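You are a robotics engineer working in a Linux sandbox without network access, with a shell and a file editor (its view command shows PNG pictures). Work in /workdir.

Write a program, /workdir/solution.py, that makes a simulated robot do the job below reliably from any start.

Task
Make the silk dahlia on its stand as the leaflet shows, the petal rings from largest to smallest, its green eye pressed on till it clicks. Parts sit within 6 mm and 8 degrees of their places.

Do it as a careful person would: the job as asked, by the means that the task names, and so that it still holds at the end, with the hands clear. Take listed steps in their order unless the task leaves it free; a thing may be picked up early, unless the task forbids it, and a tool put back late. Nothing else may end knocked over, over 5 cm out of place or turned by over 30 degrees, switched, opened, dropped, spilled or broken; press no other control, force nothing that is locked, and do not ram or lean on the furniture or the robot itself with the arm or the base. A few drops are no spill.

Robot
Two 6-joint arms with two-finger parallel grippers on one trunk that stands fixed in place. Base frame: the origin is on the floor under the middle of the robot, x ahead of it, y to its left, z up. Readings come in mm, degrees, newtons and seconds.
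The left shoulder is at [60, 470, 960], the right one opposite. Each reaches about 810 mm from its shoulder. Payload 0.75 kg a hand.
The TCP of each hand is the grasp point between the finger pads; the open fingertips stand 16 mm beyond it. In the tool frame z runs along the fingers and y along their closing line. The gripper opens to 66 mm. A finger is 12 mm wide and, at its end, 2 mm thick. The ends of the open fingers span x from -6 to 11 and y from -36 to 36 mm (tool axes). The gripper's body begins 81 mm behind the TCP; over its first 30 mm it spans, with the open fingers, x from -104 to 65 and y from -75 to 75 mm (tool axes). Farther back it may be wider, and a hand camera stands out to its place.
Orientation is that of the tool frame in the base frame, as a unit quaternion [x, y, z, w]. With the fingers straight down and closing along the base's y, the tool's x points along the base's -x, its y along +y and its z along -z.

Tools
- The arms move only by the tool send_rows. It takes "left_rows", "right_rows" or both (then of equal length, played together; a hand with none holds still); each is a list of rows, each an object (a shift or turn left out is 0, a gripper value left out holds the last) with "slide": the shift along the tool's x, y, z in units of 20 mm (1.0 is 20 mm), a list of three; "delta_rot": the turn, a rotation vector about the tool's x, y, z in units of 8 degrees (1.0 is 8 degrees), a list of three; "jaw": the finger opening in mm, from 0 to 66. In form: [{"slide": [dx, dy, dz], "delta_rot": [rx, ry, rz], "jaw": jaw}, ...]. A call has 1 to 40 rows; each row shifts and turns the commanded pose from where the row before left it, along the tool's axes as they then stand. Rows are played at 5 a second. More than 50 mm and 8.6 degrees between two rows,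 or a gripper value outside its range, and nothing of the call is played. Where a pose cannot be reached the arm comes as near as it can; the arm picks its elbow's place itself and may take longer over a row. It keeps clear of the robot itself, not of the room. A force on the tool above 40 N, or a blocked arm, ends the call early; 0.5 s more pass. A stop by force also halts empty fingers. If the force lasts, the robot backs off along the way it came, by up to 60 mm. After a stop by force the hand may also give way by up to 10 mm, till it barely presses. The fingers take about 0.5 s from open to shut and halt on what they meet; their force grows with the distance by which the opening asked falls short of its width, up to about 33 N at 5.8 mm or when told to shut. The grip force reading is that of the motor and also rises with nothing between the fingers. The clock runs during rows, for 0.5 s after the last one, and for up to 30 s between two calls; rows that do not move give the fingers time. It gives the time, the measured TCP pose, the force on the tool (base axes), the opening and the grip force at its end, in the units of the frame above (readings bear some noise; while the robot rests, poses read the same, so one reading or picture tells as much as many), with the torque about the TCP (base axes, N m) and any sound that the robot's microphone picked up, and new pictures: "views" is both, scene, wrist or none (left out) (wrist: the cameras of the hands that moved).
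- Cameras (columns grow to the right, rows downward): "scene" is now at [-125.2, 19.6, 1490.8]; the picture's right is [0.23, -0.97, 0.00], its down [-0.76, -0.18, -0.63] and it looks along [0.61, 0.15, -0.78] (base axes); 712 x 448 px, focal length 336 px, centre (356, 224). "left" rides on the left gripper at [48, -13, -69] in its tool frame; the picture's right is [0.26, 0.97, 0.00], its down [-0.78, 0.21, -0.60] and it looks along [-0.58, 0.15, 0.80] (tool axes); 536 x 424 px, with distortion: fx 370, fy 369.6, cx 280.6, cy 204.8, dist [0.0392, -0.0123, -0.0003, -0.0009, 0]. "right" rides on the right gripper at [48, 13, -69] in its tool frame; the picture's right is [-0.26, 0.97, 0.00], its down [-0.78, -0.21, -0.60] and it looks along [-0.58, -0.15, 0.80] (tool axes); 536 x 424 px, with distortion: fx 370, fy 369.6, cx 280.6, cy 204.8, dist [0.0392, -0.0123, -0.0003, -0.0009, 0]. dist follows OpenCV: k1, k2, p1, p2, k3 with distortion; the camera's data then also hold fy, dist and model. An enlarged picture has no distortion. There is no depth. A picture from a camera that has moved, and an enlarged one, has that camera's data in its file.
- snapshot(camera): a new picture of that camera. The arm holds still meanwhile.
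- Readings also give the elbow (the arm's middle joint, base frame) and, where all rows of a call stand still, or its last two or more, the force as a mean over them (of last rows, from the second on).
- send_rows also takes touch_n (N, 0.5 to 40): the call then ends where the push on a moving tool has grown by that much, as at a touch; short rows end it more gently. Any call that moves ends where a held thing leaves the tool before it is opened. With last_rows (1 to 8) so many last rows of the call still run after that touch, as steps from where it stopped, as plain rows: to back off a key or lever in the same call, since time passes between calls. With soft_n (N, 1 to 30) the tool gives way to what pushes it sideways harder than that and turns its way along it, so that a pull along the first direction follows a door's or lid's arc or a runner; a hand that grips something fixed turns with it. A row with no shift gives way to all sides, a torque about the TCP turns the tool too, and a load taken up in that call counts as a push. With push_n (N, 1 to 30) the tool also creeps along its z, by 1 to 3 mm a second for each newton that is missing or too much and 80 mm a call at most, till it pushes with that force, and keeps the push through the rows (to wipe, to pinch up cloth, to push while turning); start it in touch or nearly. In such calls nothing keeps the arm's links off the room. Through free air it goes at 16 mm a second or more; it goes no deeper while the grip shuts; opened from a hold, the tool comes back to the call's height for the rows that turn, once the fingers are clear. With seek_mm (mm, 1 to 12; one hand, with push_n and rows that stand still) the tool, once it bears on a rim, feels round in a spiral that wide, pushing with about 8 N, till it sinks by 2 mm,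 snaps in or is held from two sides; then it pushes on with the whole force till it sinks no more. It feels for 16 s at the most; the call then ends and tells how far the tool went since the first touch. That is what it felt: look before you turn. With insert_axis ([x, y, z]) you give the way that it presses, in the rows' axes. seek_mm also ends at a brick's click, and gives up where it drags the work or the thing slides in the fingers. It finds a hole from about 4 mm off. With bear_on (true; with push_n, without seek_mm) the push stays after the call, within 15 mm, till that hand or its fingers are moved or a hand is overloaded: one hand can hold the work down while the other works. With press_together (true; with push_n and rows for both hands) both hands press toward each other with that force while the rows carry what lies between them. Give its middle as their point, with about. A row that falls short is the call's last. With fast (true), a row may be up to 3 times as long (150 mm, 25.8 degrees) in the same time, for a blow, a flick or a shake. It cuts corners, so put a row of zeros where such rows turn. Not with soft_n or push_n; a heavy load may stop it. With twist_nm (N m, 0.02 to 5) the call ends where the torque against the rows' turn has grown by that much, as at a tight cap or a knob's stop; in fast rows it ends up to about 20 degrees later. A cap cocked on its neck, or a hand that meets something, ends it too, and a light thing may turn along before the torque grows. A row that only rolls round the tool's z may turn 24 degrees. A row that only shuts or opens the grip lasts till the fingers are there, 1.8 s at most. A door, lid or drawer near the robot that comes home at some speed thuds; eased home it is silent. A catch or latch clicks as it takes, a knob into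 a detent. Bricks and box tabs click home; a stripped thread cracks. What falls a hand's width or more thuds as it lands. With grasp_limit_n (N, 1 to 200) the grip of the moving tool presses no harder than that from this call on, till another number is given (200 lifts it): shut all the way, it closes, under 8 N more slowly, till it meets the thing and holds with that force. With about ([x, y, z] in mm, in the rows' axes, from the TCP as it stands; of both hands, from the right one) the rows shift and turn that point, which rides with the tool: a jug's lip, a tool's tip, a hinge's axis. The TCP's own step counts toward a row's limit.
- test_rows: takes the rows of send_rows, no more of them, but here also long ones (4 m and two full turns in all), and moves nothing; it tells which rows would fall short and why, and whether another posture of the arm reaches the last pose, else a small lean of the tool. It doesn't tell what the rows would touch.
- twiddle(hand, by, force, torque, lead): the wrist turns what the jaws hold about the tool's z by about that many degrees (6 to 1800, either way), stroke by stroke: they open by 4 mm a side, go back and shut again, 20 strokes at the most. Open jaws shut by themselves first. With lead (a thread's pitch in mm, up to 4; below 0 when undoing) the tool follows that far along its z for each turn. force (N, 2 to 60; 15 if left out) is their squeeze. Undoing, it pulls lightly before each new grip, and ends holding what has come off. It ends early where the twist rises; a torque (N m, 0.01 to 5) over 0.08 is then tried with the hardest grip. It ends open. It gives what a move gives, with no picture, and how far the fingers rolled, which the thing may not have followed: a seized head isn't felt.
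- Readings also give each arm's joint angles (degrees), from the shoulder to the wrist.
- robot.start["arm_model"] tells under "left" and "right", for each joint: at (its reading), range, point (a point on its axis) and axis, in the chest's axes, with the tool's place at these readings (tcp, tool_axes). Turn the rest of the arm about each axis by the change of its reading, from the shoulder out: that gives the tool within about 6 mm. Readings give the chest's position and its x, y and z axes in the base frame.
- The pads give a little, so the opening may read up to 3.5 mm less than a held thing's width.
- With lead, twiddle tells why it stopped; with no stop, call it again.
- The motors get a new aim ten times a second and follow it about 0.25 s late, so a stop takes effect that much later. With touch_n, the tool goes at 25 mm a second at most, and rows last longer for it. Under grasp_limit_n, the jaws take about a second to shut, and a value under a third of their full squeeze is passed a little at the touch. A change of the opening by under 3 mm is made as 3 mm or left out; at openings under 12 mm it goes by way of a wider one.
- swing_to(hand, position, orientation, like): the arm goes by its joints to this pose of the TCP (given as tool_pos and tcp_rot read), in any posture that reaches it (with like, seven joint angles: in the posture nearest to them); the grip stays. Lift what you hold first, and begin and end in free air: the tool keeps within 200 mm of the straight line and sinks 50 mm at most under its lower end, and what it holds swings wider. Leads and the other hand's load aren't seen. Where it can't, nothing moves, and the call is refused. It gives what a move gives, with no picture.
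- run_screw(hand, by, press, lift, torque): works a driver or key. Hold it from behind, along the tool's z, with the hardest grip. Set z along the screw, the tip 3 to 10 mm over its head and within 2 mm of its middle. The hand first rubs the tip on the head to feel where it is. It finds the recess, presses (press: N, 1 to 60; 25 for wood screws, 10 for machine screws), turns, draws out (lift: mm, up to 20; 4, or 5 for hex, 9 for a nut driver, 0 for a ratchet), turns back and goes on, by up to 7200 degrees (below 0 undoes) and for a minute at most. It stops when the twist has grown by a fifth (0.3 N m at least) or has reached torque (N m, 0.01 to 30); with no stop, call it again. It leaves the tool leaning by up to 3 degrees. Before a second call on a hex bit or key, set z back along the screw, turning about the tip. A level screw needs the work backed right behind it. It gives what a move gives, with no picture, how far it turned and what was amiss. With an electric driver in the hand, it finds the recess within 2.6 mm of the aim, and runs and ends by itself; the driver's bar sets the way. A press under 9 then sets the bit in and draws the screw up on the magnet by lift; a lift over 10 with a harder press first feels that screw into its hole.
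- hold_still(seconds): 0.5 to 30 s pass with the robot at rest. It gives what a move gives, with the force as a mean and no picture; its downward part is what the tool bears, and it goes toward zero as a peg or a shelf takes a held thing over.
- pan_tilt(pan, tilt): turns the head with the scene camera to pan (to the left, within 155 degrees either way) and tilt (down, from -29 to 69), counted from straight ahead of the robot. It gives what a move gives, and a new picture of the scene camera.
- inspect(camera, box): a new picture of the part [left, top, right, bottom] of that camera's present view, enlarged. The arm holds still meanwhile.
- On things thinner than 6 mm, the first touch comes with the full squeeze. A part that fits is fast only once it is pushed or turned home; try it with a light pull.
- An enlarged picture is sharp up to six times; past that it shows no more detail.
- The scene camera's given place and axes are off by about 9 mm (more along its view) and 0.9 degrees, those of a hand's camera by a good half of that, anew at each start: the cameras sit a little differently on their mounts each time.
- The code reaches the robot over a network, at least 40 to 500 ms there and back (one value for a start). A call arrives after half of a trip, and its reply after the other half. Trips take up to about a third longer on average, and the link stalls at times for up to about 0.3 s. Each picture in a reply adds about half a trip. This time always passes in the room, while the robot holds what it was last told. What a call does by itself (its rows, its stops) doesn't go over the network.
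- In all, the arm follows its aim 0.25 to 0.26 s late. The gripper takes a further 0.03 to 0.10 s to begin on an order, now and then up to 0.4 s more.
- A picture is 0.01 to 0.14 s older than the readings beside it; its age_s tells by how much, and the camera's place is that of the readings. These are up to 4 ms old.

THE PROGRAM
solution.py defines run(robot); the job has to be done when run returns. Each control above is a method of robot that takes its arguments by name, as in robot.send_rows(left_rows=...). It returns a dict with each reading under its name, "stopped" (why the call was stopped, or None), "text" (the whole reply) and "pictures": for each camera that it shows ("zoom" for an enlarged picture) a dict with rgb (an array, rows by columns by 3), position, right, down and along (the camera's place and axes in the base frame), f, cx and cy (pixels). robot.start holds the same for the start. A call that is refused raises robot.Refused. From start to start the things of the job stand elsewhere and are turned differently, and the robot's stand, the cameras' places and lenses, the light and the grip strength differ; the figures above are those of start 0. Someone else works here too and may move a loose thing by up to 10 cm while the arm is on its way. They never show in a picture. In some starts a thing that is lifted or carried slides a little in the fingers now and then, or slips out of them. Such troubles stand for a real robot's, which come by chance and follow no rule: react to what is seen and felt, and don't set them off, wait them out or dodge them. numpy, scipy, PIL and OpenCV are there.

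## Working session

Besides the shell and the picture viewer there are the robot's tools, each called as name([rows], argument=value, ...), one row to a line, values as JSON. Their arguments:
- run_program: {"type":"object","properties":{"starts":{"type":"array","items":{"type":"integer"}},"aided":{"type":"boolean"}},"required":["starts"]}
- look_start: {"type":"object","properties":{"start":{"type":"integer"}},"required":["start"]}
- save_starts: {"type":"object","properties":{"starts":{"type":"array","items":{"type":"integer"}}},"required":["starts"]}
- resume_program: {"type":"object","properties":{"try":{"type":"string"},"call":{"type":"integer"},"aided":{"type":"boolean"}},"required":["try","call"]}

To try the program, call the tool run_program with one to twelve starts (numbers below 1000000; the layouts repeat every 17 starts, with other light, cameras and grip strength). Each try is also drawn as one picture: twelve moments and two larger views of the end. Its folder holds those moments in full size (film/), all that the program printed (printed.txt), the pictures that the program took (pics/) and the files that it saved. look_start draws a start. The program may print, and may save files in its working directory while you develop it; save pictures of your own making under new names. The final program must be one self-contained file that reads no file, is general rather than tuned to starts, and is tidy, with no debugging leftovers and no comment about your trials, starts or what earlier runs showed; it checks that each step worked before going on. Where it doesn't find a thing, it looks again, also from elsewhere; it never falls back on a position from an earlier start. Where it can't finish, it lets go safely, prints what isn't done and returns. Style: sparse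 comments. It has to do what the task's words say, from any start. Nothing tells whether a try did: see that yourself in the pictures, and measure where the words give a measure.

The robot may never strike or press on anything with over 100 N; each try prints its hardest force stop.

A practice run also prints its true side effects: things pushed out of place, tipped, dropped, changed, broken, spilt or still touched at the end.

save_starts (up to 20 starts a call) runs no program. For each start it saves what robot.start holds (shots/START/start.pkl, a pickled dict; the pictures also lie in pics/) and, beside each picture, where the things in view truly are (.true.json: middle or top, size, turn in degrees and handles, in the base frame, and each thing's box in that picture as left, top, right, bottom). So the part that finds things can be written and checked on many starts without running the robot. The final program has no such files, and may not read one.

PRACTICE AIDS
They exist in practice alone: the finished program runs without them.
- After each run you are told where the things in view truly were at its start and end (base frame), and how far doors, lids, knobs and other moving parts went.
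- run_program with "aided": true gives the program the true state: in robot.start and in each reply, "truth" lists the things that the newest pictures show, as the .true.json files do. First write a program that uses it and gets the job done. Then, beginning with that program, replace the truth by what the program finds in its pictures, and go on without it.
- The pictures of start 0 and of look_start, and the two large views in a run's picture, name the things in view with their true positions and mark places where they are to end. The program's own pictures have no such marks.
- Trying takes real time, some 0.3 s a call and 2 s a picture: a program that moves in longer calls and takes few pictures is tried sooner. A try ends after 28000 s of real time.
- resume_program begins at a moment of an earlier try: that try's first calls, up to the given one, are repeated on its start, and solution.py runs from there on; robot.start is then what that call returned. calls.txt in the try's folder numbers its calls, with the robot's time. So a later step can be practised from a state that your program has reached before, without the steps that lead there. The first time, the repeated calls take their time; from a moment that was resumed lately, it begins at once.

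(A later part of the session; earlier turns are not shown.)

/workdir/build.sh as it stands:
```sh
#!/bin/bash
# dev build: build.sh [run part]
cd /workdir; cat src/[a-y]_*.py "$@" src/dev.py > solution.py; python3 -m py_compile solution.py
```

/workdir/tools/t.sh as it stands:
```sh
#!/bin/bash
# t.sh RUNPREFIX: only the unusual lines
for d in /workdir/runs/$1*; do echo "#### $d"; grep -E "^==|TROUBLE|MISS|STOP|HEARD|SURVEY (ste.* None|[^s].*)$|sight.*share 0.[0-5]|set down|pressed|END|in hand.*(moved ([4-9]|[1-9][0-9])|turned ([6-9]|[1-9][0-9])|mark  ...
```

View /tmp/m.png

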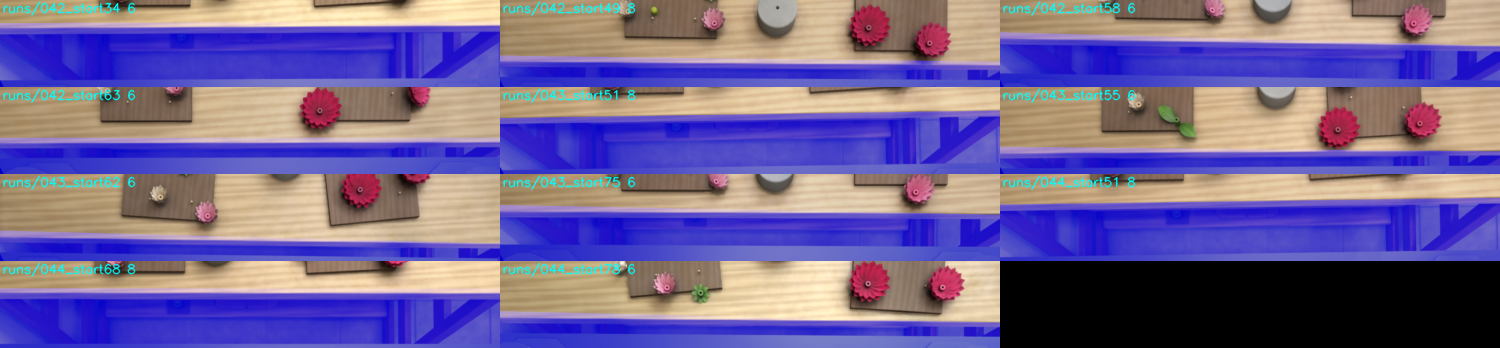

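run_program(starts=[68,86,78,70,71], aided=true)

```text
start 68: the program ran to its end; ended at 1009 s after 520 calls; force stops 0; side effects: dahlia pink is still touched; picture: runs/045_start68/film.png
truly, at the start (base frame, mm): flower stand middle [484.0, -75.0, 760.0], turned 155.0 degrees; dahlia stem middle [652.0, -358.0, 837.0], turned -90.0 degrees; dahlia leaf collar middle [613.0, -240.0, 757.0], turned -90.0 degrees; dahlia leaf collar middle [710.0, -249.0, 757.0], turned 178.0 degrees; dahlia calyx middle [520.0, -244.0, 754.0], turned -176.0 degrees; petal ring middle [636.0, 403.0, 751.0], turned 94.0 degrees; petal ring middle [502.0, 157.0, 757.0], turned 125.0 degrees; petal ring middle [457.0, 392.0, 760.0], turned 159.0 degrees; petal ring middle [661.0, 165.0, 761.0], turned 29.0 degrees; petal ring middle [436.0, -332.0, 762.0], turned -141.0 degrees; petal ring middle [714.0, -317.0, 760.0], turned 15.0 degrees; stamen crown middle [552.0, -406.0, 752.0], turned 108.0 degrees; flower eye middle [502.0, -316.0, 755.0], turned -178.0 degrees; dahlia trimmings board middle [565.0, -280.0, 757.0], turned -90.0 degrees; dahlia parts board middle [567.0, 278.0, 747.0], turned -93.0 degrees
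truly, at the end (base frame, mm): flower stand middle [484.0, -75.0, 760.0], turned 155.0 degrees; dahlia stem middle [485.0, -77.0, 835.0], turned -60.0 degrees; dahlia leaf collar middle [485.0, -77.0, 829.0], turned -28.0 degrees; dahlia leaf collar middle [484.0, -77.0, 811.0], turned 152.0 degrees; petal ring middle [485.0, -78.0, 856.0], turned -26.0 degrees; petal ring middle [484.0, -78.0, 869.0], turned 162.0 degrees; petal ring middle [485.0, -78.0, 881.0], turned -78.0 degrees; petal ring middle [633.0, 180.0, 1074.0], turned 30.0 degrees; petal ring middle [436.0, -332.0, 762.0], turned -140.0 degrees; petal ring middle [714.0, -317.0, 760.0], turned 15.0 degrees; stamen crown middle [552.0, -406.0, 752.0], turned 109.0 degrees; flower eye middle [502.0, -316.0, 755.0], turned -178.0 degrees; dahlia parts board middle [567.0, 278.0, 747.0], turned -93.0 degrees; dahlia leaflet middle [882.0, 33.0, 873.0], turned -79.0 degrees
Stopped, as a place is out of the left hand's reach. Not in place: 82 mm ring, 62 mm ring, 48 mm ring, stamen crown, eye.
The left hand could not be put away: a place is out of the left hand's reach

start 86: the program ran to its end; ended at 1189 s after 799 calls; force stops 0; side effects: none; picture: runs/045_start86/film.png
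truly, at the start (base frame, mm): flower stand middle [397.0, -22.0, 760.0], turned 150.0 degrees; dahlia stem middle [570.0, -413.0, 837.0], turned -90.0 degrees; dahlia leaf collar middle [532.0, -295.0, 757.0], turned -90.0 degrees; dahlia leaf collar middle [599.0, -295.0, 757.0], turned -90.0 degrees; dahlia calyx middle [464.0, -254.0, 754.0], turned -90.0 degrees; petal ring middle [564.0, 324.0, 754.0], turned -108.0 degrees; petal ring middle [366.0, 146.0, 758.0], turned -164.0 degrees; petal ring middle [299.0, 351.0, 757.0], turned -160.0 degrees; petal ring middle [561.0, 175.0, 761.0], turned -135.0 degrees; petal ring middle [349.0, -265.0, 762.0], turned 27.0 degrees; petal ring middle [418.0, -447.0, 760.0], turned 105.0 degrees; stamen crown middle [523.0, -434.0, 755.0], turned 156.0 degrees; flower eye middle [593.0, -478.0, 747.0], turned -56.0 degrees; dahlia trimmings board middle [483.0, -334.0, 757.0], turned -90.0 degrees; dahlia parts board middle [452.0, 232.0, 747.0], turned -93.0 degrees
truly, at the end (base frame, mm): flower stand middle [397.0, -22.0, 760.0], turned 150.0 degrees; dahlia leaf collar middle [397.0, -22.0, 811.0], turned 47.0 degrees; dahlia leaf collar middle [397.0, -23.0, 829.0], turned 47.0 degrees; petal ring middle [396.0, -22.0, 856.0], turned 2.0 degrees; petal ring middle [396.0, -23.0, 869.0], turned 18.0 degrees; petal ring middle [395.0, -22.0, 881.0], turned -97.0 degrees; petal ring middle [395.0, -22.0, 891.0], turned -161.0 degrees; petal ring middle [395.0, -22.0, 900.0], turned 144.0 degrees; petal ring middle [395.0, -22.0, 907.0], turned -86.0 degrees; stamen crown middle [395.0, -22.0, 911.0], turned -153.0 degrees; flower eye middle [394.0, -22.0, 921.0], turned -117.0 degrees; dahlia trimmings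 board middle [483.0, -335.0, 757.0], turned -90.0 degrees

start 78: the program ran to its end; ended at 1312 s after 837 calls; force stops 0; side effects: none; picture: runs/045_start78/film.png
truly, at the start (base frame, mm): flower stand middle [467.0, 85.0, 760.0], turned 151.0 degrees; dahlia stem middle [555.0, -283.0, 837.0], turned -96.0 degrees; dahlia leaf collar middle [529.0, -161.0, 757.0], turned -96.0 degrees; dahlia leaf collar middle [595.0, -168.0, 757.0], turned -96.0 degrees; dahlia calyx middle [323.0, -116.0, 750.0], turned 93.0 degrees; petal ring middle [558.0, 495.0, 754.0], turned -89.0 degrees; petal ring middle [348.0, 314.0, 758.0], turned 106.0 degrees; petal ring middle [340.0, 507.0, 760.0], turned -24.0 degrees; petal ring middle [481.0, 334.0, 761.0], turned 122.0 degrees; petal ring middle [333.0, -201.0, 762.0], turned 72.0 degrees; petal ring middle [393.0, -319.0, 754.0], turned -158.0 degrees; stamen crown middle [459.0, -306.0, 755.0], turned 175.0 degrees; flower eye middle [589.0, -255.0, 755.0], turned 40.0 degrees; dahlia trimmings board middle [477.0, -196.0, 757.0], turned -96.0 degrees
truly, at the end (base frame, mm): flower stand middle [467.0, 85.0, 760.0], turned 151.0 degrees; dahlia leaf collar middle [468.0, 86.0, 829.0], turned -48.0 degrees; dahlia leaf collar middle [467.0, 86.0, 811.0], turned -48.0 degrees; dahlia calyx middle [468.0, 87.0, 844.0], turned -32.0 degrees; petal ring middle [468.0, 87.0, 856.0], turned -128.0 degrees; petal ring middle [468.0, 87.0, 869.0], turned -173.0 degrees; petal ring middle [468.0, 88.0, 881.0], turned 26.0 degrees; petal ring middle [468.0, 88.0, 891.0], turned -164.0 degrees; petal ring middle [468.0, 88.0, 900.0], turned -113.0 degrees; petal ring middle [468.0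, 88.0, 907.0], turned 10.0 degrees; stamen crown middle [468.0, 88.0, 911.0], turned -35.0 degrees; flower eye middle [468.0, 88.0, 921.0], turned 114.0 degrees; dahlia parts board middle [434.0, 401.0, 747.0], turned -87.0 degrees

start 70: the program ran to its end; ended at 2094 s after 987 calls; force stops 0; side effects: none; picture: runs/045_start70/film.png
truly, at the start (base frame, mm): flower stand middle [486.0, 19.0, 760.0], turned 12.0 degrees; dahlia stem middle [557.0, -357.0, 837.0], turned -85.0 degrees; dahlia leaf collar middle [531.0, -148.0, 751.0], turned -73.0 degrees; dahlia leaf collar middle [600.0, -186.0, 757.0], turned -76.0 degrees; dahlia calyx middle [531.0, -261.0, 754.0], turned -49.0 degrees; petal ring middle [546.0, 415.0, 754.0], turned 118.0 degrees; petal ring middle [350.0, 174.0, 756.0], turned -91.0 degrees; petal ring middle [315.0, 353.0, 758.0], turned -79.0 degrees; petal ring middle [541.0, 198.0, 761.0], turned -84.0 degrees; petal ring middle [321.0, -212.0, 762.0], turned -65.0 degrees; petal ring middle [379.0, -329.0, 760.0], turned -65.0 degrees; stamen crown middle [391.0, -391.0, 755.0], turned 117.0 degrees; flower eye middle [536.0, -320.0, 755.0], turned 82.0 degrees; dahlia trimmings board middle [464.0, -286.0, 757.0], turned -85.0 degrees; dahlia parts board middle [471.0, 299.0, 747.0], turned -91.0 degrees
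truly, at the end (base frame, mm): flower stand middle [486.0, 19.0, 760.0], turned 12.0 degrees; dahlia stem middle [486.0, 21.0, 835.0], turned 98.0 degrees; dahlia leaf collar middle [486.0, 20.0, 811.0], turned -66.0 degrees; dahlia leaf collar middle [486.0, 21.0, 829.0], turned -69.0 degrees; petal ring middle [486.0, 21.0, 856.0], turned -120.0 degrees; petal ring middle [486.0, 22.0, 869.0], turned -84.0 degrees; petal ring middle [487.0, 22.0, 881.0], turned 123.0 degrees; petal ring middle [541.0, 198.0, 761.0], turned -84.0 degrees; petal ring middle [321.0, -212.0, 762.0], turned -65.0 degrees; petal ring middle [379.0, -329.0, 760.0], turned -65.0 degrees; stamen crown middle [391.0, -391.0, 755.0], turned 117.0 degrees; flower eye middle [536.0, -320.0, 755.0], turned 82.0 degrees; dahlia parts board middle [471.0, 299.0, 747.0], turned -91.0 degrees; dahlia trimmings board middle [464.0, -286.0, 757.0], turned -85.0 degrees
Stopped, as the 110 mm ring is not to be seen. Not in place: 110 mm ring, 96 mm ring, 82 mm ring, 62 mm ring, 48 mm ring, stamen crown, eye.

start 71: the program ran to its end; ended at 1459 s after 788 calls; force stops 0; side effects: none; picture: runs/045_start71/film.png
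truly, at the start (base frame, mm): flower stand middle [493.0, 19.0, 760.0], turned -158.0 degrees; dahlia stem middle [552.0, -358.0, 837.0], turned -90.0 degrees; dahlia leaf collar middle [331.0, -362.0, 757.0], turned -92.0 degrees; dahlia leaf collar middle [609.0, -172.0, 757.0], turned 76.0 degrees; dahlia calyx middle [495.0, -223.0, 754.0], turned -100.0 degrees; petal ring middle [528.0, 413.0, 753.0], turned 37.0 degrees; petal ring middle [399.0, 179.0, 758.0], turned 96.0 degrees; petal ring middle [328.0, 416.0, 759.0], turned 157.0 degrees; petal ring middle [550.0, 214.0, 761.0], turned -90.0 degrees; petal ring middle [317.0, -190.0, 762.0], turned -174.0 degrees; petal ring middle [626.0, -331.0, 754.0], turned -90.0 degrees; stamen crown middle [555.0, -305.0, 755.0], turned 24.0 degrees; flower eye middle [477.0, -354.0, 755.0], turned -81.0 degrees; dahlia trimmings board middle [465.0, -280.0, 757.0], turned -90.0 degrees; dahlia parts board middle [465.0, 290.0, 747.0], turned -90.0 degrees
truly, at the end (base frame, mm): flower stand middle [493.0, 19.0, 760.0], turned -158.0 degrees; dahlia leaf collar middle [494.0, 18.0, 811.0], turned 134.0 degrees; dahlia leaf collar middle [494.0, 18.0, 829.0], turned 132.0 degrees; petal ring middle [495.0, 17.0, 856.0], turned -126.0 degrees; petal ring middle [495.0, 18.0, 869.0], turned -163.0 degrees; petal ring middle [495.0, 17.0, 881.0], turned -14.0 degrees; petal ring middle [495.0, 17.0, 891.0], turned -1.0 degrees; petal ring middle [495.0, 17.0, 900.0], turned 1.0 degrees; petal ring middle [496.0, 17.0, 907.0], turned -88.0 degrees; stamen crown middle [496.0, 17.0, 911.0], turned 127.0 degrees; flower eye middle [496.0, 17.0, 921.0], turned 76.0 degrees; dahlia trimmings board middle [465.0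, -280.0, 757.0], turned -90.0 degrees; dahlia parts board middle [463.0, 291.0, 747.0], turned -90.0 degrees
```

```bash
cd /workdir && tools/t.sh 045 150 | grep -v "share 0.00\|NOTE search" | uniq -f1 | head -100
```

```text
#### /workdir/runs/045_start68
== put_on ['82 mm ring']
  [503] TROUBLE the 82 mm ring has to be taken anew
  [505] TROUBLE a place is out of the left hand's reach
END calls 520 cpu 74
#### /workdir/runs/045_start70
== set_stem []
  [153]    sight stand's hole [484.23  21.51 777.2 ] share 0.51
== put_on ['second leaf collar']
  [261] TROUBLE the second leaf collar sits badly in the fingers
  [266] set down second leaf collar [ 529.5 -500.5  750.5] tilt 12
== put_on ['110 mm ring']
  [467] STOP stopped in row 2 (left hand): the held thing left the tool; the commanded pose is now the measured one
  [467] TROUBLE stopped in row 2 (left hand): the held thing left the tool; the commanded pose is now the measured one
  [546] TROUBLE the 110 mm ring is not seen in its place
  [563] SURVEY 110 mm ring None None
  [619] TROUBLE the 110 mm ring is not to be seen
  [635] SURVEY 110 mm ring None None
  [691] TROUBLE the 110 mm ring is not to be seen
  [708] SURVEY 110 mm ring None None
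  [764] TROUBLE the 110 mm ring is not to be seen
  [781] SURVEY 110 mm ring None None
  [837] TROUBLE the 110 mm ring is not to be seen
  [854] SURVEY 110 mm ring None None
  [910] TROUBLE the 110 mm ring is not to be seen
  [927] SURVEY 110 mm ring None None
  [983] TROUBLE the 110 mm ring is not to be seen
END calls 987 cpu 161
#### /workdir/runs/045_start71
== put_on ['eye']
  [713] pressed [ 1.06  0.68 -4.93] [-0.4 -2.1  7.9]
  [717] TROUBLE the eye has not clicked
  [732] SURVEY eye None None
  [778] pressed [ -1.31   1.14 -10.  ] [ 1.7 -2.1 10.6]
END calls 788 cpu 80
#### /workdir/runs/045_start78
== set_stem []
  [156] MISS
== put_on ['first leaf collar']
  [236] MISS [0.24 1.31 1.87] [3.3 6.3 7.1]
== put_on ['eye']
  [725] TROUBLE a place is out of the right hand's reach
  [730] set down eye [ 529.5  -489.5   748.35] tilt 11
  [788] pressed [-0.05  0.34 -3.15] [3.5 6.5 8.1]
  [788] MISS [-0.05  0.34 -3.15] [3.5 6.5 8.1]
  [827] pressed [-0.08  0.44 -9.37] [ 1.6  1.  15.3]
END calls 837 cpu 87
#### /workdir/runs/045_start86
== put_on ['eye']
  [676] TROUBLE the eye has to be taken anew
  [681] set down eye [ 526.5  -527.5   749.94] tilt 110
  [740] pressed [ 0.13  1.05 -4.78] [4.8 2.8 9.9]
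  [744] TROUBLE the eye has not clicked
  [761] SURVEY eye None None
  [789] pressed [ -0.63  -0.13 -11.12] [ 1.7  1.5 11.6]
END calls 799 cpu 94
```

```bash
cd /workdir && ./build.sh && wc -l src/*.py solution.py
```

```text
   307 src/a_motion.py
    87 src/b_plan.py
   130 src/c_view.py
   224 src/d_find.py
    50 src/dev.py
   155 src/e_hand.py
   182 src/f_table.py
   698 src/g_job.py
  1833 solution.py
  3666 total
```

```bash
cd /workdir && cat src/g_job.py
```

```text
TRIES = 8
PRESS = 26


class Part:
    """A loose part. Depths count down from the top of its hub; `outside` is the depth of a grip round the whole of it."""

    def __init__(self, name, colour, size, length, face=6.4, rim=0, lean=60, outside=None):
        self.name, self.colour, self.size, self.length, self.face, self.rim = name, colour, size, length, face, rim
        self.leans = np.arange(lean, -1, -3)
        self.outside = outside is not None
        self.depth = outside if self.outside else 4.6 if length < 10 else 6
        self.width = size if self.outside else 13
        self.jaw = min(size + 12, 66) if self.outside else 22
        self.place, self.leaves, self.tried, self.ruled_out = None, np.zeros(3), [], []

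    def grip_point(self, hand):
        return hand.tip - ([2, 0, 1.5] if self.colour in ("leaf", "lime") else [0, 0, 2] if self.outside else [4.6, 0, 0.8])


def leaflet_parts():
    return [Part("first leaf collar", "leaf", 124, 18, face=5.9, lean=65),
            Part("second leaf collar", "leaf", 124, 18, face=5.9, lean=65),
            Part("calyx", "green", 48, 12, lean=50),
            Part("124 mm ring", "pink", 124, 9, rim=3, lean=44),
            Part("110 mm ring", "pink", 110, 9, rim=11, lean=44),
            Part("96 mm ring", "pink", 96, 9, rim=15, lean=39),
            Part("82 mm ring", "pink", 82, 9, rim=17, lean=33),
            Part("62 mm ring", "pink", 62, 9, rim=19, outside=-11),
            Part("48 mm ring", "cream", 48, 9, rim=15, outside=-8),
            Part("stamen crown", "yellow", 30, 9, face=8.55, rim=5, outside=-4),
            Part("eye", "lime", 16, 14, outside=4.7)]


class Job:
    def __init__(self, robot):
        self.robot = robot
        self.hands = [Hand(robot, name) for name in HANDS]
        self.stem, self.parts = Part("stem", "green", 13, STEM_LENGTH), leaflet_parts()
        self.eye = self.parts[-1]
        self.loose = [self.stem, *self.parts]
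        self.head = self.table = self.tabletop = self.stand = self.block = self.tip = self.leaves = None
        self.walls, self.tries, self.aligned, self.clicked = [], 0, False, False

    def other(self, hand):
        return self.hands[hand is self.hands[0]]

    def seat(self, part):
        """How far below the stem's tip the top of a part belongs."""
        return KNOB - sum(below.length for below in self.parts[:self.parts.index(part) + 1])

    def flower(self):
        """The stand and what is on it as posts: x, y, radius, top."""
        posts = [] if self.stand is None else [(*self.stand[:2], 52, self.stand[2])]
        if self.tip is not None:
            posts.append((*self.tip[:2], 6, self.tip[2] + 5))
            posts += [(*self.tip[:2], part.size / 2 + 2, self.tip[2] - self.seat(part) + part.rim)
                      for part in self.parts if part not in self.loose]
        return posts

    def holder(self, doubt=0):
        """The block that the stem comes in, as posts."""
        posts = [] if self.block is None else [(*self.block[:2], 22, self.block[2])]
        return posts if self.stem.place is None else [*posts, (*self.stem.place[:2], 8 + doubt, self.stem.place[2])]

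    def posts(self):
        return self.walls + self.flower() + self.holder(12 if self.aligned else 45)

    def take_stock(self, table, parts):
        """Give these parts their places, where the map shows them."""
        table.open &= self.tabletop & ~table.covered(self.walls)
        if self.stand is None:
            self.stand = table.stand(np.r_[np.mean(AREA, 1), STAND_TOP], 700)
        table.open &= ~table.covered([(x, y, radius + 5, top + 5) for x, y, radius, top in self.flower()])
        if self.stem in parts:
            self.stem.place = table.stem()
            if self.stem.place is not None:
                self.block = self.stem.place - UP * 146
        known = [(*part.place[:2], part.size / 3, part.place[2]) for part in self.parts if part.place is not None]
        table.open &= ~table.covered(known)
        for part, places in table.find([part for part in parts if part is not self.stem], self.holder()).items():
            places = [place for place in places if all(other.place is None or other.colour not in ("leaf", "green")
                                                       or norm(other.place - place) > 20 for other in self.parts)]
            part.place = min(places, key=lambda place: sum(norm(place - out) < 20 for out in part.ruled_out), default=None)

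    def survey(self):
        """Find the things on the table with the head's camera."""
        hand = min(self.hands, key=lambda hand: hand.p[2])
        self.go(hand, hand.parking())
        self.robot.tag = 'survey'
        table = self.table = Table(self.head.tiles())
        self.robot.snapshot(camera='scene'); self.robot.tag = None
        self.tabletop, self.walls = table.top(), table.leaflet() or self.walls
        self.stand = self.stand if self.aligned else None
        old = [part.place for part in self.loose]
        for part in self.loose:
            part.place = None
        self.take_stock(table, [part for part in self.loose if all(hand.load is not part for hand in self.hands)])
        for part, o in zip(self.loose, old):
            if part.place is None or o is not None and norm(o - part.place) > 25: note('SURVEY', part.name, o, part.place)

    def follow_stand(self):
        """Where the head's camera shows the stand elsewhere, a hand's camera decides."""
        seen = self.table.stand(self.stand, 130)
        if seen is not None and norm(seen - self.stand) > 10:
            what, old = ("stand's hole", self.stand) if self.tip is None else ("stem's tip", self.tip)
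            hand = min(self.hands, key=lambda hand: (hand.load is not None, norm(seen - hand.shoulder)))
            self.face(hand, old + seen - self.stand, 220, 40)
            shift = self.sight_level(hand, what, old + seen - self.stand, 45) - old
            note('NOTE stand moved', seen - self.stand, shift)
            if norm(shift) > 7:
                self.stand, self.tip = self.stand + shift, None if self.tip is None else self.tip + shift
                self.survey()

    def search(self, found):
        """Look over the table with the hands' cameras till something is found."""
        for x, y in ((600, 90), (380, 130), (560, 400), (380, 400)):
            for hand in self.hands:
                if found():
                    return
                spot = np.array([x, y * hand.side, TABLE])
                note('NOTE search', spot)
                try:
                    self.face(hand, spot, 340, 35)
                except Trouble:
                    continue
                missing = [part for part in self.loose if part.place is None and all(h.load is not part for h in self.hands)]
                self.take_stock(Table([hand.look(spot, 400)]), missing)

    def need(self, part):
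        """Find a part; gives the hand to take it, the farther one where the nearer doesn't serve."""
        if part.place is None:
            self.survey()
        self.search(lambda: part.place is not None)
        if part.place is None:
            raise Trouble(f"the {part.name} is not to be seen")
        near, far = sorted(self.hands, key=lambda hand: norm(part.place - hand.shoulder))
        serves = self.tries % 4 != 3 and self.can_place(near, part)
        return near if serves or norm((part.place - far.shoulder)[:2]) > 690 else far

    def go(self, hand, q, **options):
        other = self.other(hand)
        if norm(other.q - other.parking()) > 8:
            other.follow(route(other, other.parking(), self.posts() + shadow(hand, hand.q), other.load_balls()))
        hand.follow(route(hand, q, self.posts(), hand.load_balls()), **options)

    def rate(self, hand, spots, point, R):
        """The cost of bringing a point of the tool to each of the spots, for many tool axes."""
        rated = [rate_poses(hand, spot - R @ point, R, self.posts()) for spot in spots]
        rolls = np.array([q[:, 5] for q, _ in rated])
        return np.max([cost for _, cost in rated], 0) + np.ptp(rolls, 0) / 20 + np.abs(rolls[0]) / 150

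    def stance(self, hand, spots, point, R, extra=0.0):
        cost = self.rate(hand, spots, point, R) + extra
        if np.isinf(cost.min()):
            raise Trouble(f"a place is out of the {hand.hand} hand's reach")
        return R[np.argmin(cost)]

    def face(self, hand, target, distance, lean=23, axis=UP):
        """Bring the hand's camera before the target; at a lean of 23 it looks along the axis."""
        point = hand.before_camera(distance)
        R, leans = leanings(axis, np.arange(-12, 64, 5))
        extra = np.abs(leans - lean) / 4 + norm(hand.ik(target - R @ point, R) - hand.q) / 100
        R = self.stance(hand, [target], point, R, extra)
        self.go(hand, hand.ik(target - R @ point, R), jaw=None if hand.load else 60, rest=2)

    def sight(self, hand, what, guess, spread, axis=UP):
        """Find a feature of the stem or the stand, first in a wide picture if need be."""
        shape, detail, least, fits = FEATURES[what]
        if spread > 10:
            guess = find_shape(hand.look(guess, spread + 6), guess, [axis], shape, detail, spread, fits)[0]
        view = hand.look(guess, 9)
        point, _, share = find_shape(view, guess, [axis], shape, detail, min(spread, 10), fits)
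        if share < 0.8: note('   sight', what, point, 'share %.2f' % share)
        if share < least - 0.15 * (hand.load is self.stem):
            raise Trouble(f"the {what} is not where it was expected")
        return view, point

    def sight_level(self, hand, what, guess, spread):
        """A feature's place from one view, where its height is known."""
        view, point = self.sight(hand, what, guess, spread)
        return view.on_plane(view.project(point), guess)

    def measure(self, hand, what, guess, spread, distance=140):
        """A feature's place from two views."""
        rays = []
        for lean in (48, 20):
            self.face(hand, guess, distance, lean)
            view, guess = self.sight(hand, what, guess, spread)
            rays.append((view.eye, guess - view.eye))
            spread = 6
        return crossing(rays)[0] if angle(rays[0][1], rays[1][1]) > 12 else guess

    def calibrate(self, hand):
        """Learn the arm's and its camera's errors by looking at one hub from many postures."""
        hand.forget()
        near = sorted((part for part in self.parts[2:9] if part.place is not None),
                      key=lambda part: abs(norm(part.place[:2] - hand.shoulder[:2]) - 470))
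        if not near:
            raise Trouble("no petal ring is to be seen")
        part = near[self.tries % min(len(near), 3)]
        spot, biases, misses = part.place, [], 0
        for q in viewing_poses(hand, spot, self.posts(), 11):
            self.go(hand, q, jaw=60, rest=3)
            poses, mark = self.hub(hand, part, spot, UP, 35, 45)
            biases.append(hand.view.bias)
            misses = 0 if mark > 0.6 else misses + 1
            if misses == 3:
                break
            if not misses:
                spot, scatter = hand.fit_errors(poses[0][0])
        note('calibrated', hand.hand, part.name, len(hand.sightings), hand.zero, 'scatter %.2f' % scatter if hand.sightings else '')
        if len(hand.sightings) < 8 or scatter > 1.0:
            raise Trouble(f"the {part.name} did not serve to calibrate the {hand.hand} arm")
        hand.bias = np.median(biases, 0)
        self.go(hand, PARK + [0, 0, 0, 0, -15, 0])
        hand.find_fingertips()

    def align(self):
        """Both arms see the stand's hole; their distances to it tell what their waists are off by."""
        self.search(lambda: self.stand is not None)
        if self.stand is None:
            raise Trouble("the stand is not to be seen")
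        seen = [self.measure(hand, "stand's hole", self.stand, 40) for hand in self.hands]
        if norm(self.measure(self.hands[0], "stand's hole", seen[0], 6) - seen[0]) > 4:
            raise Trouble("the stand has moved")
        ways = np.array([np.cross(UP, point - hand.shoulder)[:2] for point, hand in zip(seen, self.hands)])
        turns = np.degrees(np.linalg.solve((ways * [[1], [-1]]).T, (seen[1] - seen[0])[:2]))
        note('waists', turns, seen[0][2], seen[1][2])
        if np.abs(turns).max() > 4.5 or max(abs(point[2] - STAND_TOP) for point in seen) > 12:
            raise Trouble("the arms disagree about the stand")
        for hand, by, point in zip(self.hands, turns, seen):
            hand.correct(hand.zero + [by, 0, 0, 0, 0, 0], UP * (STAND_TOP - point[2]))
        hole = np.r_[seen[1][:2] + ways[1] * np.radians(turns[1]), STAND_TOP]
        self.head.correct(self.stand, hole)
        self.stand, self.aligned = hole, True
        self.survey()

    def take_stem(self, hand):
        tip = self.stem.place
        self.face(hand, tip, 150, (50, 35, 62)[self.tries % 3])
        tip = self.sight_level(hand, "stem's tip", tip, 30 + 5 * self.tries)
        self.block, self.stem.place = tip - UP * 146, None
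        point = hand.tip - [0, 0, 3]
        R = self.stance(hand, [tip - UP * 22, tip + UP * 40], point, leanings(UP, [44])[0])
        self.stem.place = tip
        self.go(hand, hand.ik(tip + UP * 23 - R @ point, R), jaw=60, rest=2)
        tip = self.sight_level(hand, "stem's tip", tip, 16)
        grip = tip - UP * 22
        hand.move(grip + UP * 16 - R @ point, R, 10, jaw=24)
        hand.lower(grip, point, [10, 6, 3, 1, 0, 0])
        note('stem', hand.at(point) - grip)
        hand.grip(0, grasp_limit_n=200)
        hand.load, self.stem.place = self.stem, None
        hand.held = hand.R.T @ (tip - hand.p), unit(hand.R[2] * [1, 0, 1])
        self.stem_in_hand(hand)
        hand.move(hand.p + UP * 55, step=8, rest=2)

    def stem_in_hand(self, hand):
        tip, axis = hand.held
        if not 2 < hand.width < 7:
            raise Trouble("the stem is not in the fingers")
        tip = hand.R.T @ (self.sight(hand, "stem's tip", hand.at(tip), 9, hand.R @ axis)[1] - hand.p)
        note('stem in hand', tip, hand.width)
        hand.held = tip, axis
        return tip - axis * STEM_LENGTH

    def find_foot(self, hand):
        """The fingers hide the stem's foot from their own camera, so the other hand looks at it from two sides."""
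        other, posts = self.other(hand), self.posts() + shadow(hand, hand.q)
        point, R = other.before_camera(230), leanings(UP, range(55, 81, 5))[0]
        q, cost = rate_poses(other, self.stand + UP * 25 - R @ point, R, posts)
        sights = unit(across(R @ (point - other.seat[0]), UP))
        pairs = cost[:, None] + cost + 20 * (sights @ sights.T) ** 2
        if np.isinf(pairs.min()):
            raise Trouble("the stand can't be watched")
        tip, axis = hand.held
        low, sides, offsets = hand.at(tip - axis * (STEM_LENGTH - 25)), [], []
        for k in sorted(np.unravel_index(np.argmin(pairs), pairs.shape), key=lambda k: norm(q[k] - other.q)):
< truncated lines 282-408 >
...grip + axis * part.depth, axis)
            held = (part.leaves @ R).reshape(len(part.leans), -1, 3)
            costs = costs + self.askew(np.einsum("lpij,lgj->lgpi", placing.reshape(len(held), -1, 3, 3), held))
        costs = np.broadcast_to(np.minimum(costs.min(2), 55), (len(costs), len(R) // len(costs))).ravel()
        if part is self.eye:
            turning = leanings(axis, [-138, -135, -100, -90, 90, 100, 135, 138])[0]
            R, costs = np.vstack([R, turning]), np.r_[costs, np.full(len(turning), 60)]
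        near = [(*other.place[:2], min(other.size / 2, 50), other.place[2] + other.rim)
                for other in self.loose if other is not part and other.place is not None]
        fingers = grip + np.einsum("nij,kj->nki", R, finger_cloud(part.jaw) + hand.tip - point)
        gap = np.minimum(gap_to(fingers, self.posts() + near), fingers[..., 2] - TABLE + 9).min(1)
        costs = costs + (np.maximum(12 - gap, 0) / 3) ** 2
        if part is self.eye:
            costs = costs + np.maximum(grip[2] - 6 - fingers[..., 2].min(1), 0) ** 2
        for closing in part.tried:
            costs = costs + 8 * np.abs(R[:, :, 1] @ closing) ** 8
        R = self.stance(hand, [grip, grip - way * 40], point, R, costs)
        part.tried.append(R[:, 1])
        return R

    def grasp(self, hand, part, top, axis):
        """Close the fingers on a part; gives the way they came."""
        depth = part.depth if axis[2] > -0.5 else part.length - part.depth
        way = -UP if part is self.eye else -axis
        point, grip = part.grip_point(hand), top - axis * depth
        R = self.choose_grasp(hand, part, grip, axis, way)
        clear = part.rim + part.depth + 7 if part.outside else part.depth + 5
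        self.go(hand, hand.ik(grip - way * (clear + 35) - R @ point, R), jaw=part.jaw)
        hand.move(grip - way * (clear + 10) - R @ point, R, 8, rest=2)
        poses, mark = self.hub(hand, part, top, axis, 6, 14)
        if mark < 0.4:
            raise Trouble(f"the {part.name} has moved")
        grip = poses[0][0] - (poses[0][1] if part is self.eye else axis) * depth
        for _ in range(3):
            short = hand.reach_for(grip, point, clear, way)
            note('at', hand.R.T @ (hand.at(point) - grip), 'up %.1f' % short, hand.force, 'tilt %.0f' % angle(axis, UP), 'lean %.0f' % angle(-R[:, 2], axis))
            if short > -2 or not part.outside:
                break
            hand.move(grip - way * (clear + 10) - R @ point, R, 8)
        if short > 3:
            raise Trouble(f"the fingers don't get at the {part.name}")
        hand.unload()
        hand.grip(0, grasp_limit_n=200 if part is self.eye else 10 if part.outside else 15)
        hand.load, hand.held = part, (hand.R.T @ (grip + axis * depth - hand.p), hand.R.T @ axis)
        part.place, part.leaves = None, part.leaves @ hand.R
        self.in_hand(hand)
        if not self.well_held(hand):
            hand.release(part.jaw)
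            raise Trouble(f"the grip on the {part.name} is poor")
        return way

    def well_held(self, hand):
        """The pads have to cover enough of a hub or the eye, but not reach down to where the stamens will be."""
        part, (top, axis) = hand.load, hand.held
        if part.outside and part is not self.eye or abs(lean_of(axis)) > 75:
            return True
        covered, reached = hand.tip[2] - top[2], (top - hand.tip + [5, 0, 0]) @ axis
        note('   covered %.1f reached %.1f' % (covered, reached))
        return covered > 2.8 - self.tries / 2 and (part is not self.eye or reached < 10 + self.tries / 2)

    def pick(self, hand, part):
        way = self.grasp(hand, part, *self.locate(hand, part))
        hand.move(hand.p + unit(UP - way) * 28, step=8, rest=2)
        self.in_hand(hand)

    def in_hand(self, hand):
        """Measure how the part sits in the fingers; gives the lower end of its bore, and its axis."""
        part, (top, axis) = hand.load, hand.held
        if hand.width < 0.6 * part.width:
            raise Trouble(f"the {part.name} is not in the fingers")
        poses, mark = self.hub(hand, part, hand.at(top), hand.R @ axis, 6, 28)
        if mark < 0.4:
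            poses, mark = self.hub(hand, part, hand.at(top), hand.R @ axis, 16, 28 if part is self.eye else 56)
        if mark < 0.4:
            raise Trouble(f"the {part.name} sits badly in the fingers")
        seen, seen_axis = min(poses, key=lambda pose: angle(pose[1], hand.R @ axis))
        sight, square = unit(seen - hand.view.eye) @ hand.R, part is self.eye or not part.outside
        held = (seen - hand.p) @ hand.R, likely_axis(seen_axis @ hand.R, sight, axis, 0.015 if part is self.eye else 0.006, square)
        if part is self.eye:
            held = held[0] + 5 * (held[1] - seen_axis @ hand.R), held[1]
        note('in hand', held[0], 'moved %.1f turned %.1f' % (norm(held[0] - top), angle(held[1], axis)), 'lean %.1f side %.1f' % (lean_of(held[1]), np.degrees(held[1][1])), 'seen %.1f %.1f' % (lean_of(seen_axis @ hand.R), np.degrees((seen_axis @ hand.R)[1])), 'mark %.2f' % mark, hand.width)
        hand.held = held
        return held[0] - held[1] * part.length, held[1]

    def bring_over(self, hand, part):
        """Carry the held part to just above the stem's tip; gives the lower end of its bore."""
        for _ in range(3):
            top, axis = hand.held
            end = top - axis * part.length
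            R = leanings(UP, [lean_of(axis)])[0]
            R = R @ turn_onto(axis, R[0].T @ UP)
            extra = self.askew(R @ part.leaves) if part.colour == "leaf" else 0.0
            R = self.stance(hand, [self.tip + UP * 40, self.tip - UP * 12], end, R, extra)
            self.go(hand, hand.ik(self.tip + UP * 40 - R @ end, R), rest=2)
            end, now = self.in_hand(hand)
            if angle(now, axis) < 8:
                R = turn_onto(R @ now, UP) @ R
                hand.move(self.tip + UP * 22 - R @ end, R, 6)
                hand.lower(self.tip, end, [15, 10, 7, 5])
                end, now = self.in_hand(hand)
                if angle(hand.R @ now, UP) < 6:
                    hand.hover(self.tip, end, 3.5, 0.5)
                    return end
        raise Trouble(f"the {part.name} doesn't keep still in the fingers")

    def slide_on(self, hand, part, end):
        """Lower the part along the stem, and let it go once the tip shows through it."""
        if not hand.sink(self.tip, end, 3):
            return False
        deep = part.length + 4 if part.outside else min(45, self.seat(part) + part.length - 8)
        hand.lower(self.tip, end, np.linspace(-5, -deep, int(deep / 7) + 2)[1:])
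        through = hand.sink(self.tip, end, part.length + 1)
        share = find_shape(hand.look(self.tip, 9), self.tip, [UP], tip_lines, 0.14, 6, is_green)[2]
        note('down', hand.at(end) - self.tip, hand.force, 'share %.2f' % share)
        return through and share > 0.55

    def press_on(self, hand, part, end):
        """Push the eye till it clicks; False if it lands beside the tip. If it jams, it is left on the tip."""
        hand.heard_click = False
        hand.sink(self.tip, end, 1.5)
        for _ in range(25):
            depth = (self.tip - hand.at(end))[2]
            if hand.heard_click or hand.force[2] > (PRESS if depth > 3 else 14):
                break
            hand.creep(self.tip - UP * (depth + 3), end, within=0.8 if depth > 2.5 else 5)
        note('pressed', hand.at(end) - self.tip, hand.force)
        self.clicked = hand.heard_click
        if depth > 5 and not self.clicked:
            hand.move(hand.p + UP * (depth - 5))
        return self.clicked or depth > 3.5

    def press_again(self):
        """Take a new grip on the eye where it sits on the tip."""
        hand = min(self.hands, key=lambda hand: self.placing_costs(hand, self.eye)[1].min())
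        self.eye.place = self.tip + UP * 9
        self.grasp(hand, self.eye, self.locate(hand, self.eye)[0], UP)
        end = self.in_hand(hand)[0]
        self.tip = np.r_[hand.at(end)[:2], self.tip[2]]
        self.press_on(hand, self.eye, end)
        self.let_go(hand, end)

    def is_on(self, part):
        """Whether the part's top shows on the stem at the height where it belongs."""
        def hub_lines(view, top, axis):
            return np.vstack([circle_lines(top, axis, radius, 96) for radius in (3, part.face)])

        axis = unit(self.tip - self.stand + UP * 17)
        top = self.tip - axis * (-4 if part is self.eye else self.seat(part))
        for hand in sorted(self.hands, key=lambda hand: norm(hand.p - top)) * 2:
            self.face(hand, top, 170, 55)
            if part is self.eye:
                poses, share = self.eye_pose(hand, top, UP, 6, 14)
                seen = poses[0][0]
            else:
                seen, _, share = find_shape(hand.look(top, 18), top, [UP], hub_lines, 0.4, 12, tilt=1)
            seen, miss = crossing([(hand.view.eye, seen - hand.view.eye), (top, axis)])
            note('top', part.name, 'dz %.1f miss %.1f share %.2f' % (seen[2] - top[2], miss, share))
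            near = miss < 4 and -8 < seen[2] - top[2] < 14 if part is self.eye else miss < 2 and -part.length / 2 < seen[2] - top[2] < 7
            if share > 0.42 and near:
                if part is self.parts[0]:
                    self.leaves = find_leaves(hand.look(top, 55), top, UP)
                return True
            if part is not self.eye:
                self.face(hand, self.tip, 130)
                self.sight_tip(hand)
        return False

    def put_on(self, part):
        if not (part.tried and part.place is None and self.is_on(part)):
            self.thread(self.need(part), part)
        elif part is self.eye and not self.clicked:
            self.press_again()
        if part is self.eye and not self.clicked:
            raise Trouble("the eye has not clicked")
        if not self.is_on(part):
            raise Trouble(f"the {part.name} is not seen in its place")
        self.loose.remove(part)

    def thread(self, hand, part):
        direct = self.can_place(hand, part)
        if direct:
            self.find_tip(hand, part)
        self.pick(hand, part)
        if not (direct and -20 < lean_of(hand.held[1]) < 75):
            raise Trouble(f"the {part.name} has to be taken anew")
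        for _ in range(4):
            end = self.bring_over(hand, part)
            if (self.press_on if part is self.eye else self.slide_on)(hand, part, end):
                break
            note('MISS', hand.at(end) - self.tip, hand.force)
            hand.look(hand.at(hand.held[0]), 12)
            hand.move(hand.p + UP * (self.tip[2] + 25 - hand.at(end)[2]), step=8)
            self.face(self.other(hand), self.tip, 130)
            self.sight_tip(self.other(hand))
        else:
            raise Trouble(f"the {part.name} doesn't go on the stem")
        self.let_go(hand, end)

    def let_go(self, hand, end):
        """Open only a little, so that no finger catches in the petals, and rise over the tip."""
        part = hand.load
        hand.release(max(hand.width, part.width) + (4 if part is self.eye else 6))
        if part is self.eye:
            hand.move(hand.p + UP * 14 - unit(across(hand.R[:, 0], UP)) * 14, step=5)
        hand.move(hand.p + UP * (self.tip[2] + 30 - hand.at(end)[2]), step=12)

    def set_down(self, hand):
        """Put what a hand holds on a free spot of the table, as near upright as can be; the stem is laid flat."""
        part, (top, axis) = hand.load, hand.held
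        middle = top - axis * part.length / 2
        spot = self.table.free_spot([hand] if self.can_place(hand, part) else self.hands, max(part.size, part.length) / 2, self.posts())
        R = leanings(UP, np.arange(-80, 81, 2))[0][::3]
        tilts = angle(R @ axis, UP)
        rim = np.vstack([circle(top + axis * part.rim, axis, part.size / 2), circle(top - axis * part.length, axis, 8)])
        heights = -((rim - middle) @ R[:, 2].T).min(0)
        spots = spot + UP * heights[:, None]
        outward = (R @ axis) @ unit(across(spot - hand.shoulder, UP))
        R = self.stance(hand, [spots, spots + UP * 40], middle, R, np.abs(tilts - 90 * (part is self.stem)) / 2 + 30 * np.maximum(outward + 0.2, 0))
        spot = spot - UP * ((rim - middle) @ R[2]).min()
        note('set down', part.name, spot, 'tilt %.0f' % angle(R @ axis, UP))
        self.go(hand, hand.ik(spot + UP * 45 - R @ middle, R))
        hand.move(spot + UP * 15 - R @ middle, R, 8)
        hand.lower(spot, middle, [10, 6, 3, 1, 0, -1, -2])
        hand.release(min(hand.width + 14, 66))

    def back_off(self, hand):
        """Go straight up, over the stem's tip if that is near."""
        fingers = hand.at(hand.tip)
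        near = self.tip is not None and norm((fingers - self.tip)[:2]) < 70
        hand.rise(np.clip(self.tip[2] + 40 - fingers[2], 35, 90) if near else 35)

    def recover(self):
        for hand in self.hands:
            hand.grip(None)
            if hand.load and hand.width < 2:
                hand.load = None
            if not hand.load:
                hand.grip(max(hand.width, 22))
            self.back_off(hand)
            if hand.load and hand.load is not self.stem:
                self.set_down(hand)
                self.back_off(hand)
        self.survey()
        if self.aligned:
            self.follow_stand()

    def attempt(self, step, *args):
        print('==', step.__name__, [getattr(a, 'name', None) or a.hand for a in args])
        for self.tries in range(TRIES):
            try:
                if self.tries:
                    self.recover()
                return step(*args)
            except (Trouble, self.robot.Refused) as trouble:
                reason = trouble
                note('TROUBLE', trouble)
        raise Trouble(reason)

    def work(self):
        for hand in self.hands:
            hand.swing(PARK)
        self.head = Head(self.robot)
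        self.survey()
        for hand in self.hands:
            self.attempt(self.calibrate, hand)
        self.attempt(self.align)
        self.attempt(self.set_stem)
        for part in self.parts:
            self.attempt(self.put_on, part)

    def leave(self):
        """Put down whatever is still held, and take the hands away."""
        for hand in sorted(self.hands, key=lambda hand: hand.load is None):
            try:
                if hand.load:
                    self.back_off(hand)
                    self.set_down(hand)
                self.back_off(hand)
                hand.follow(route(hand, PARK, self.posts(), hand.load_balls()))
            except (Trouble, self.robot.Refused) as trouble:
                print(f"The {hand.hand} hand could not be put away: {trouble}")


def run(robot):
    job = Job(robot)
    try:
        job.work()
    except (Trouble, robot.Refused) as trouble:
        print(f"Stopped, as {trouble}. Not in place: {', '.join(part.name for part in job.loose)}.")
    finally:
        job.leave()
```

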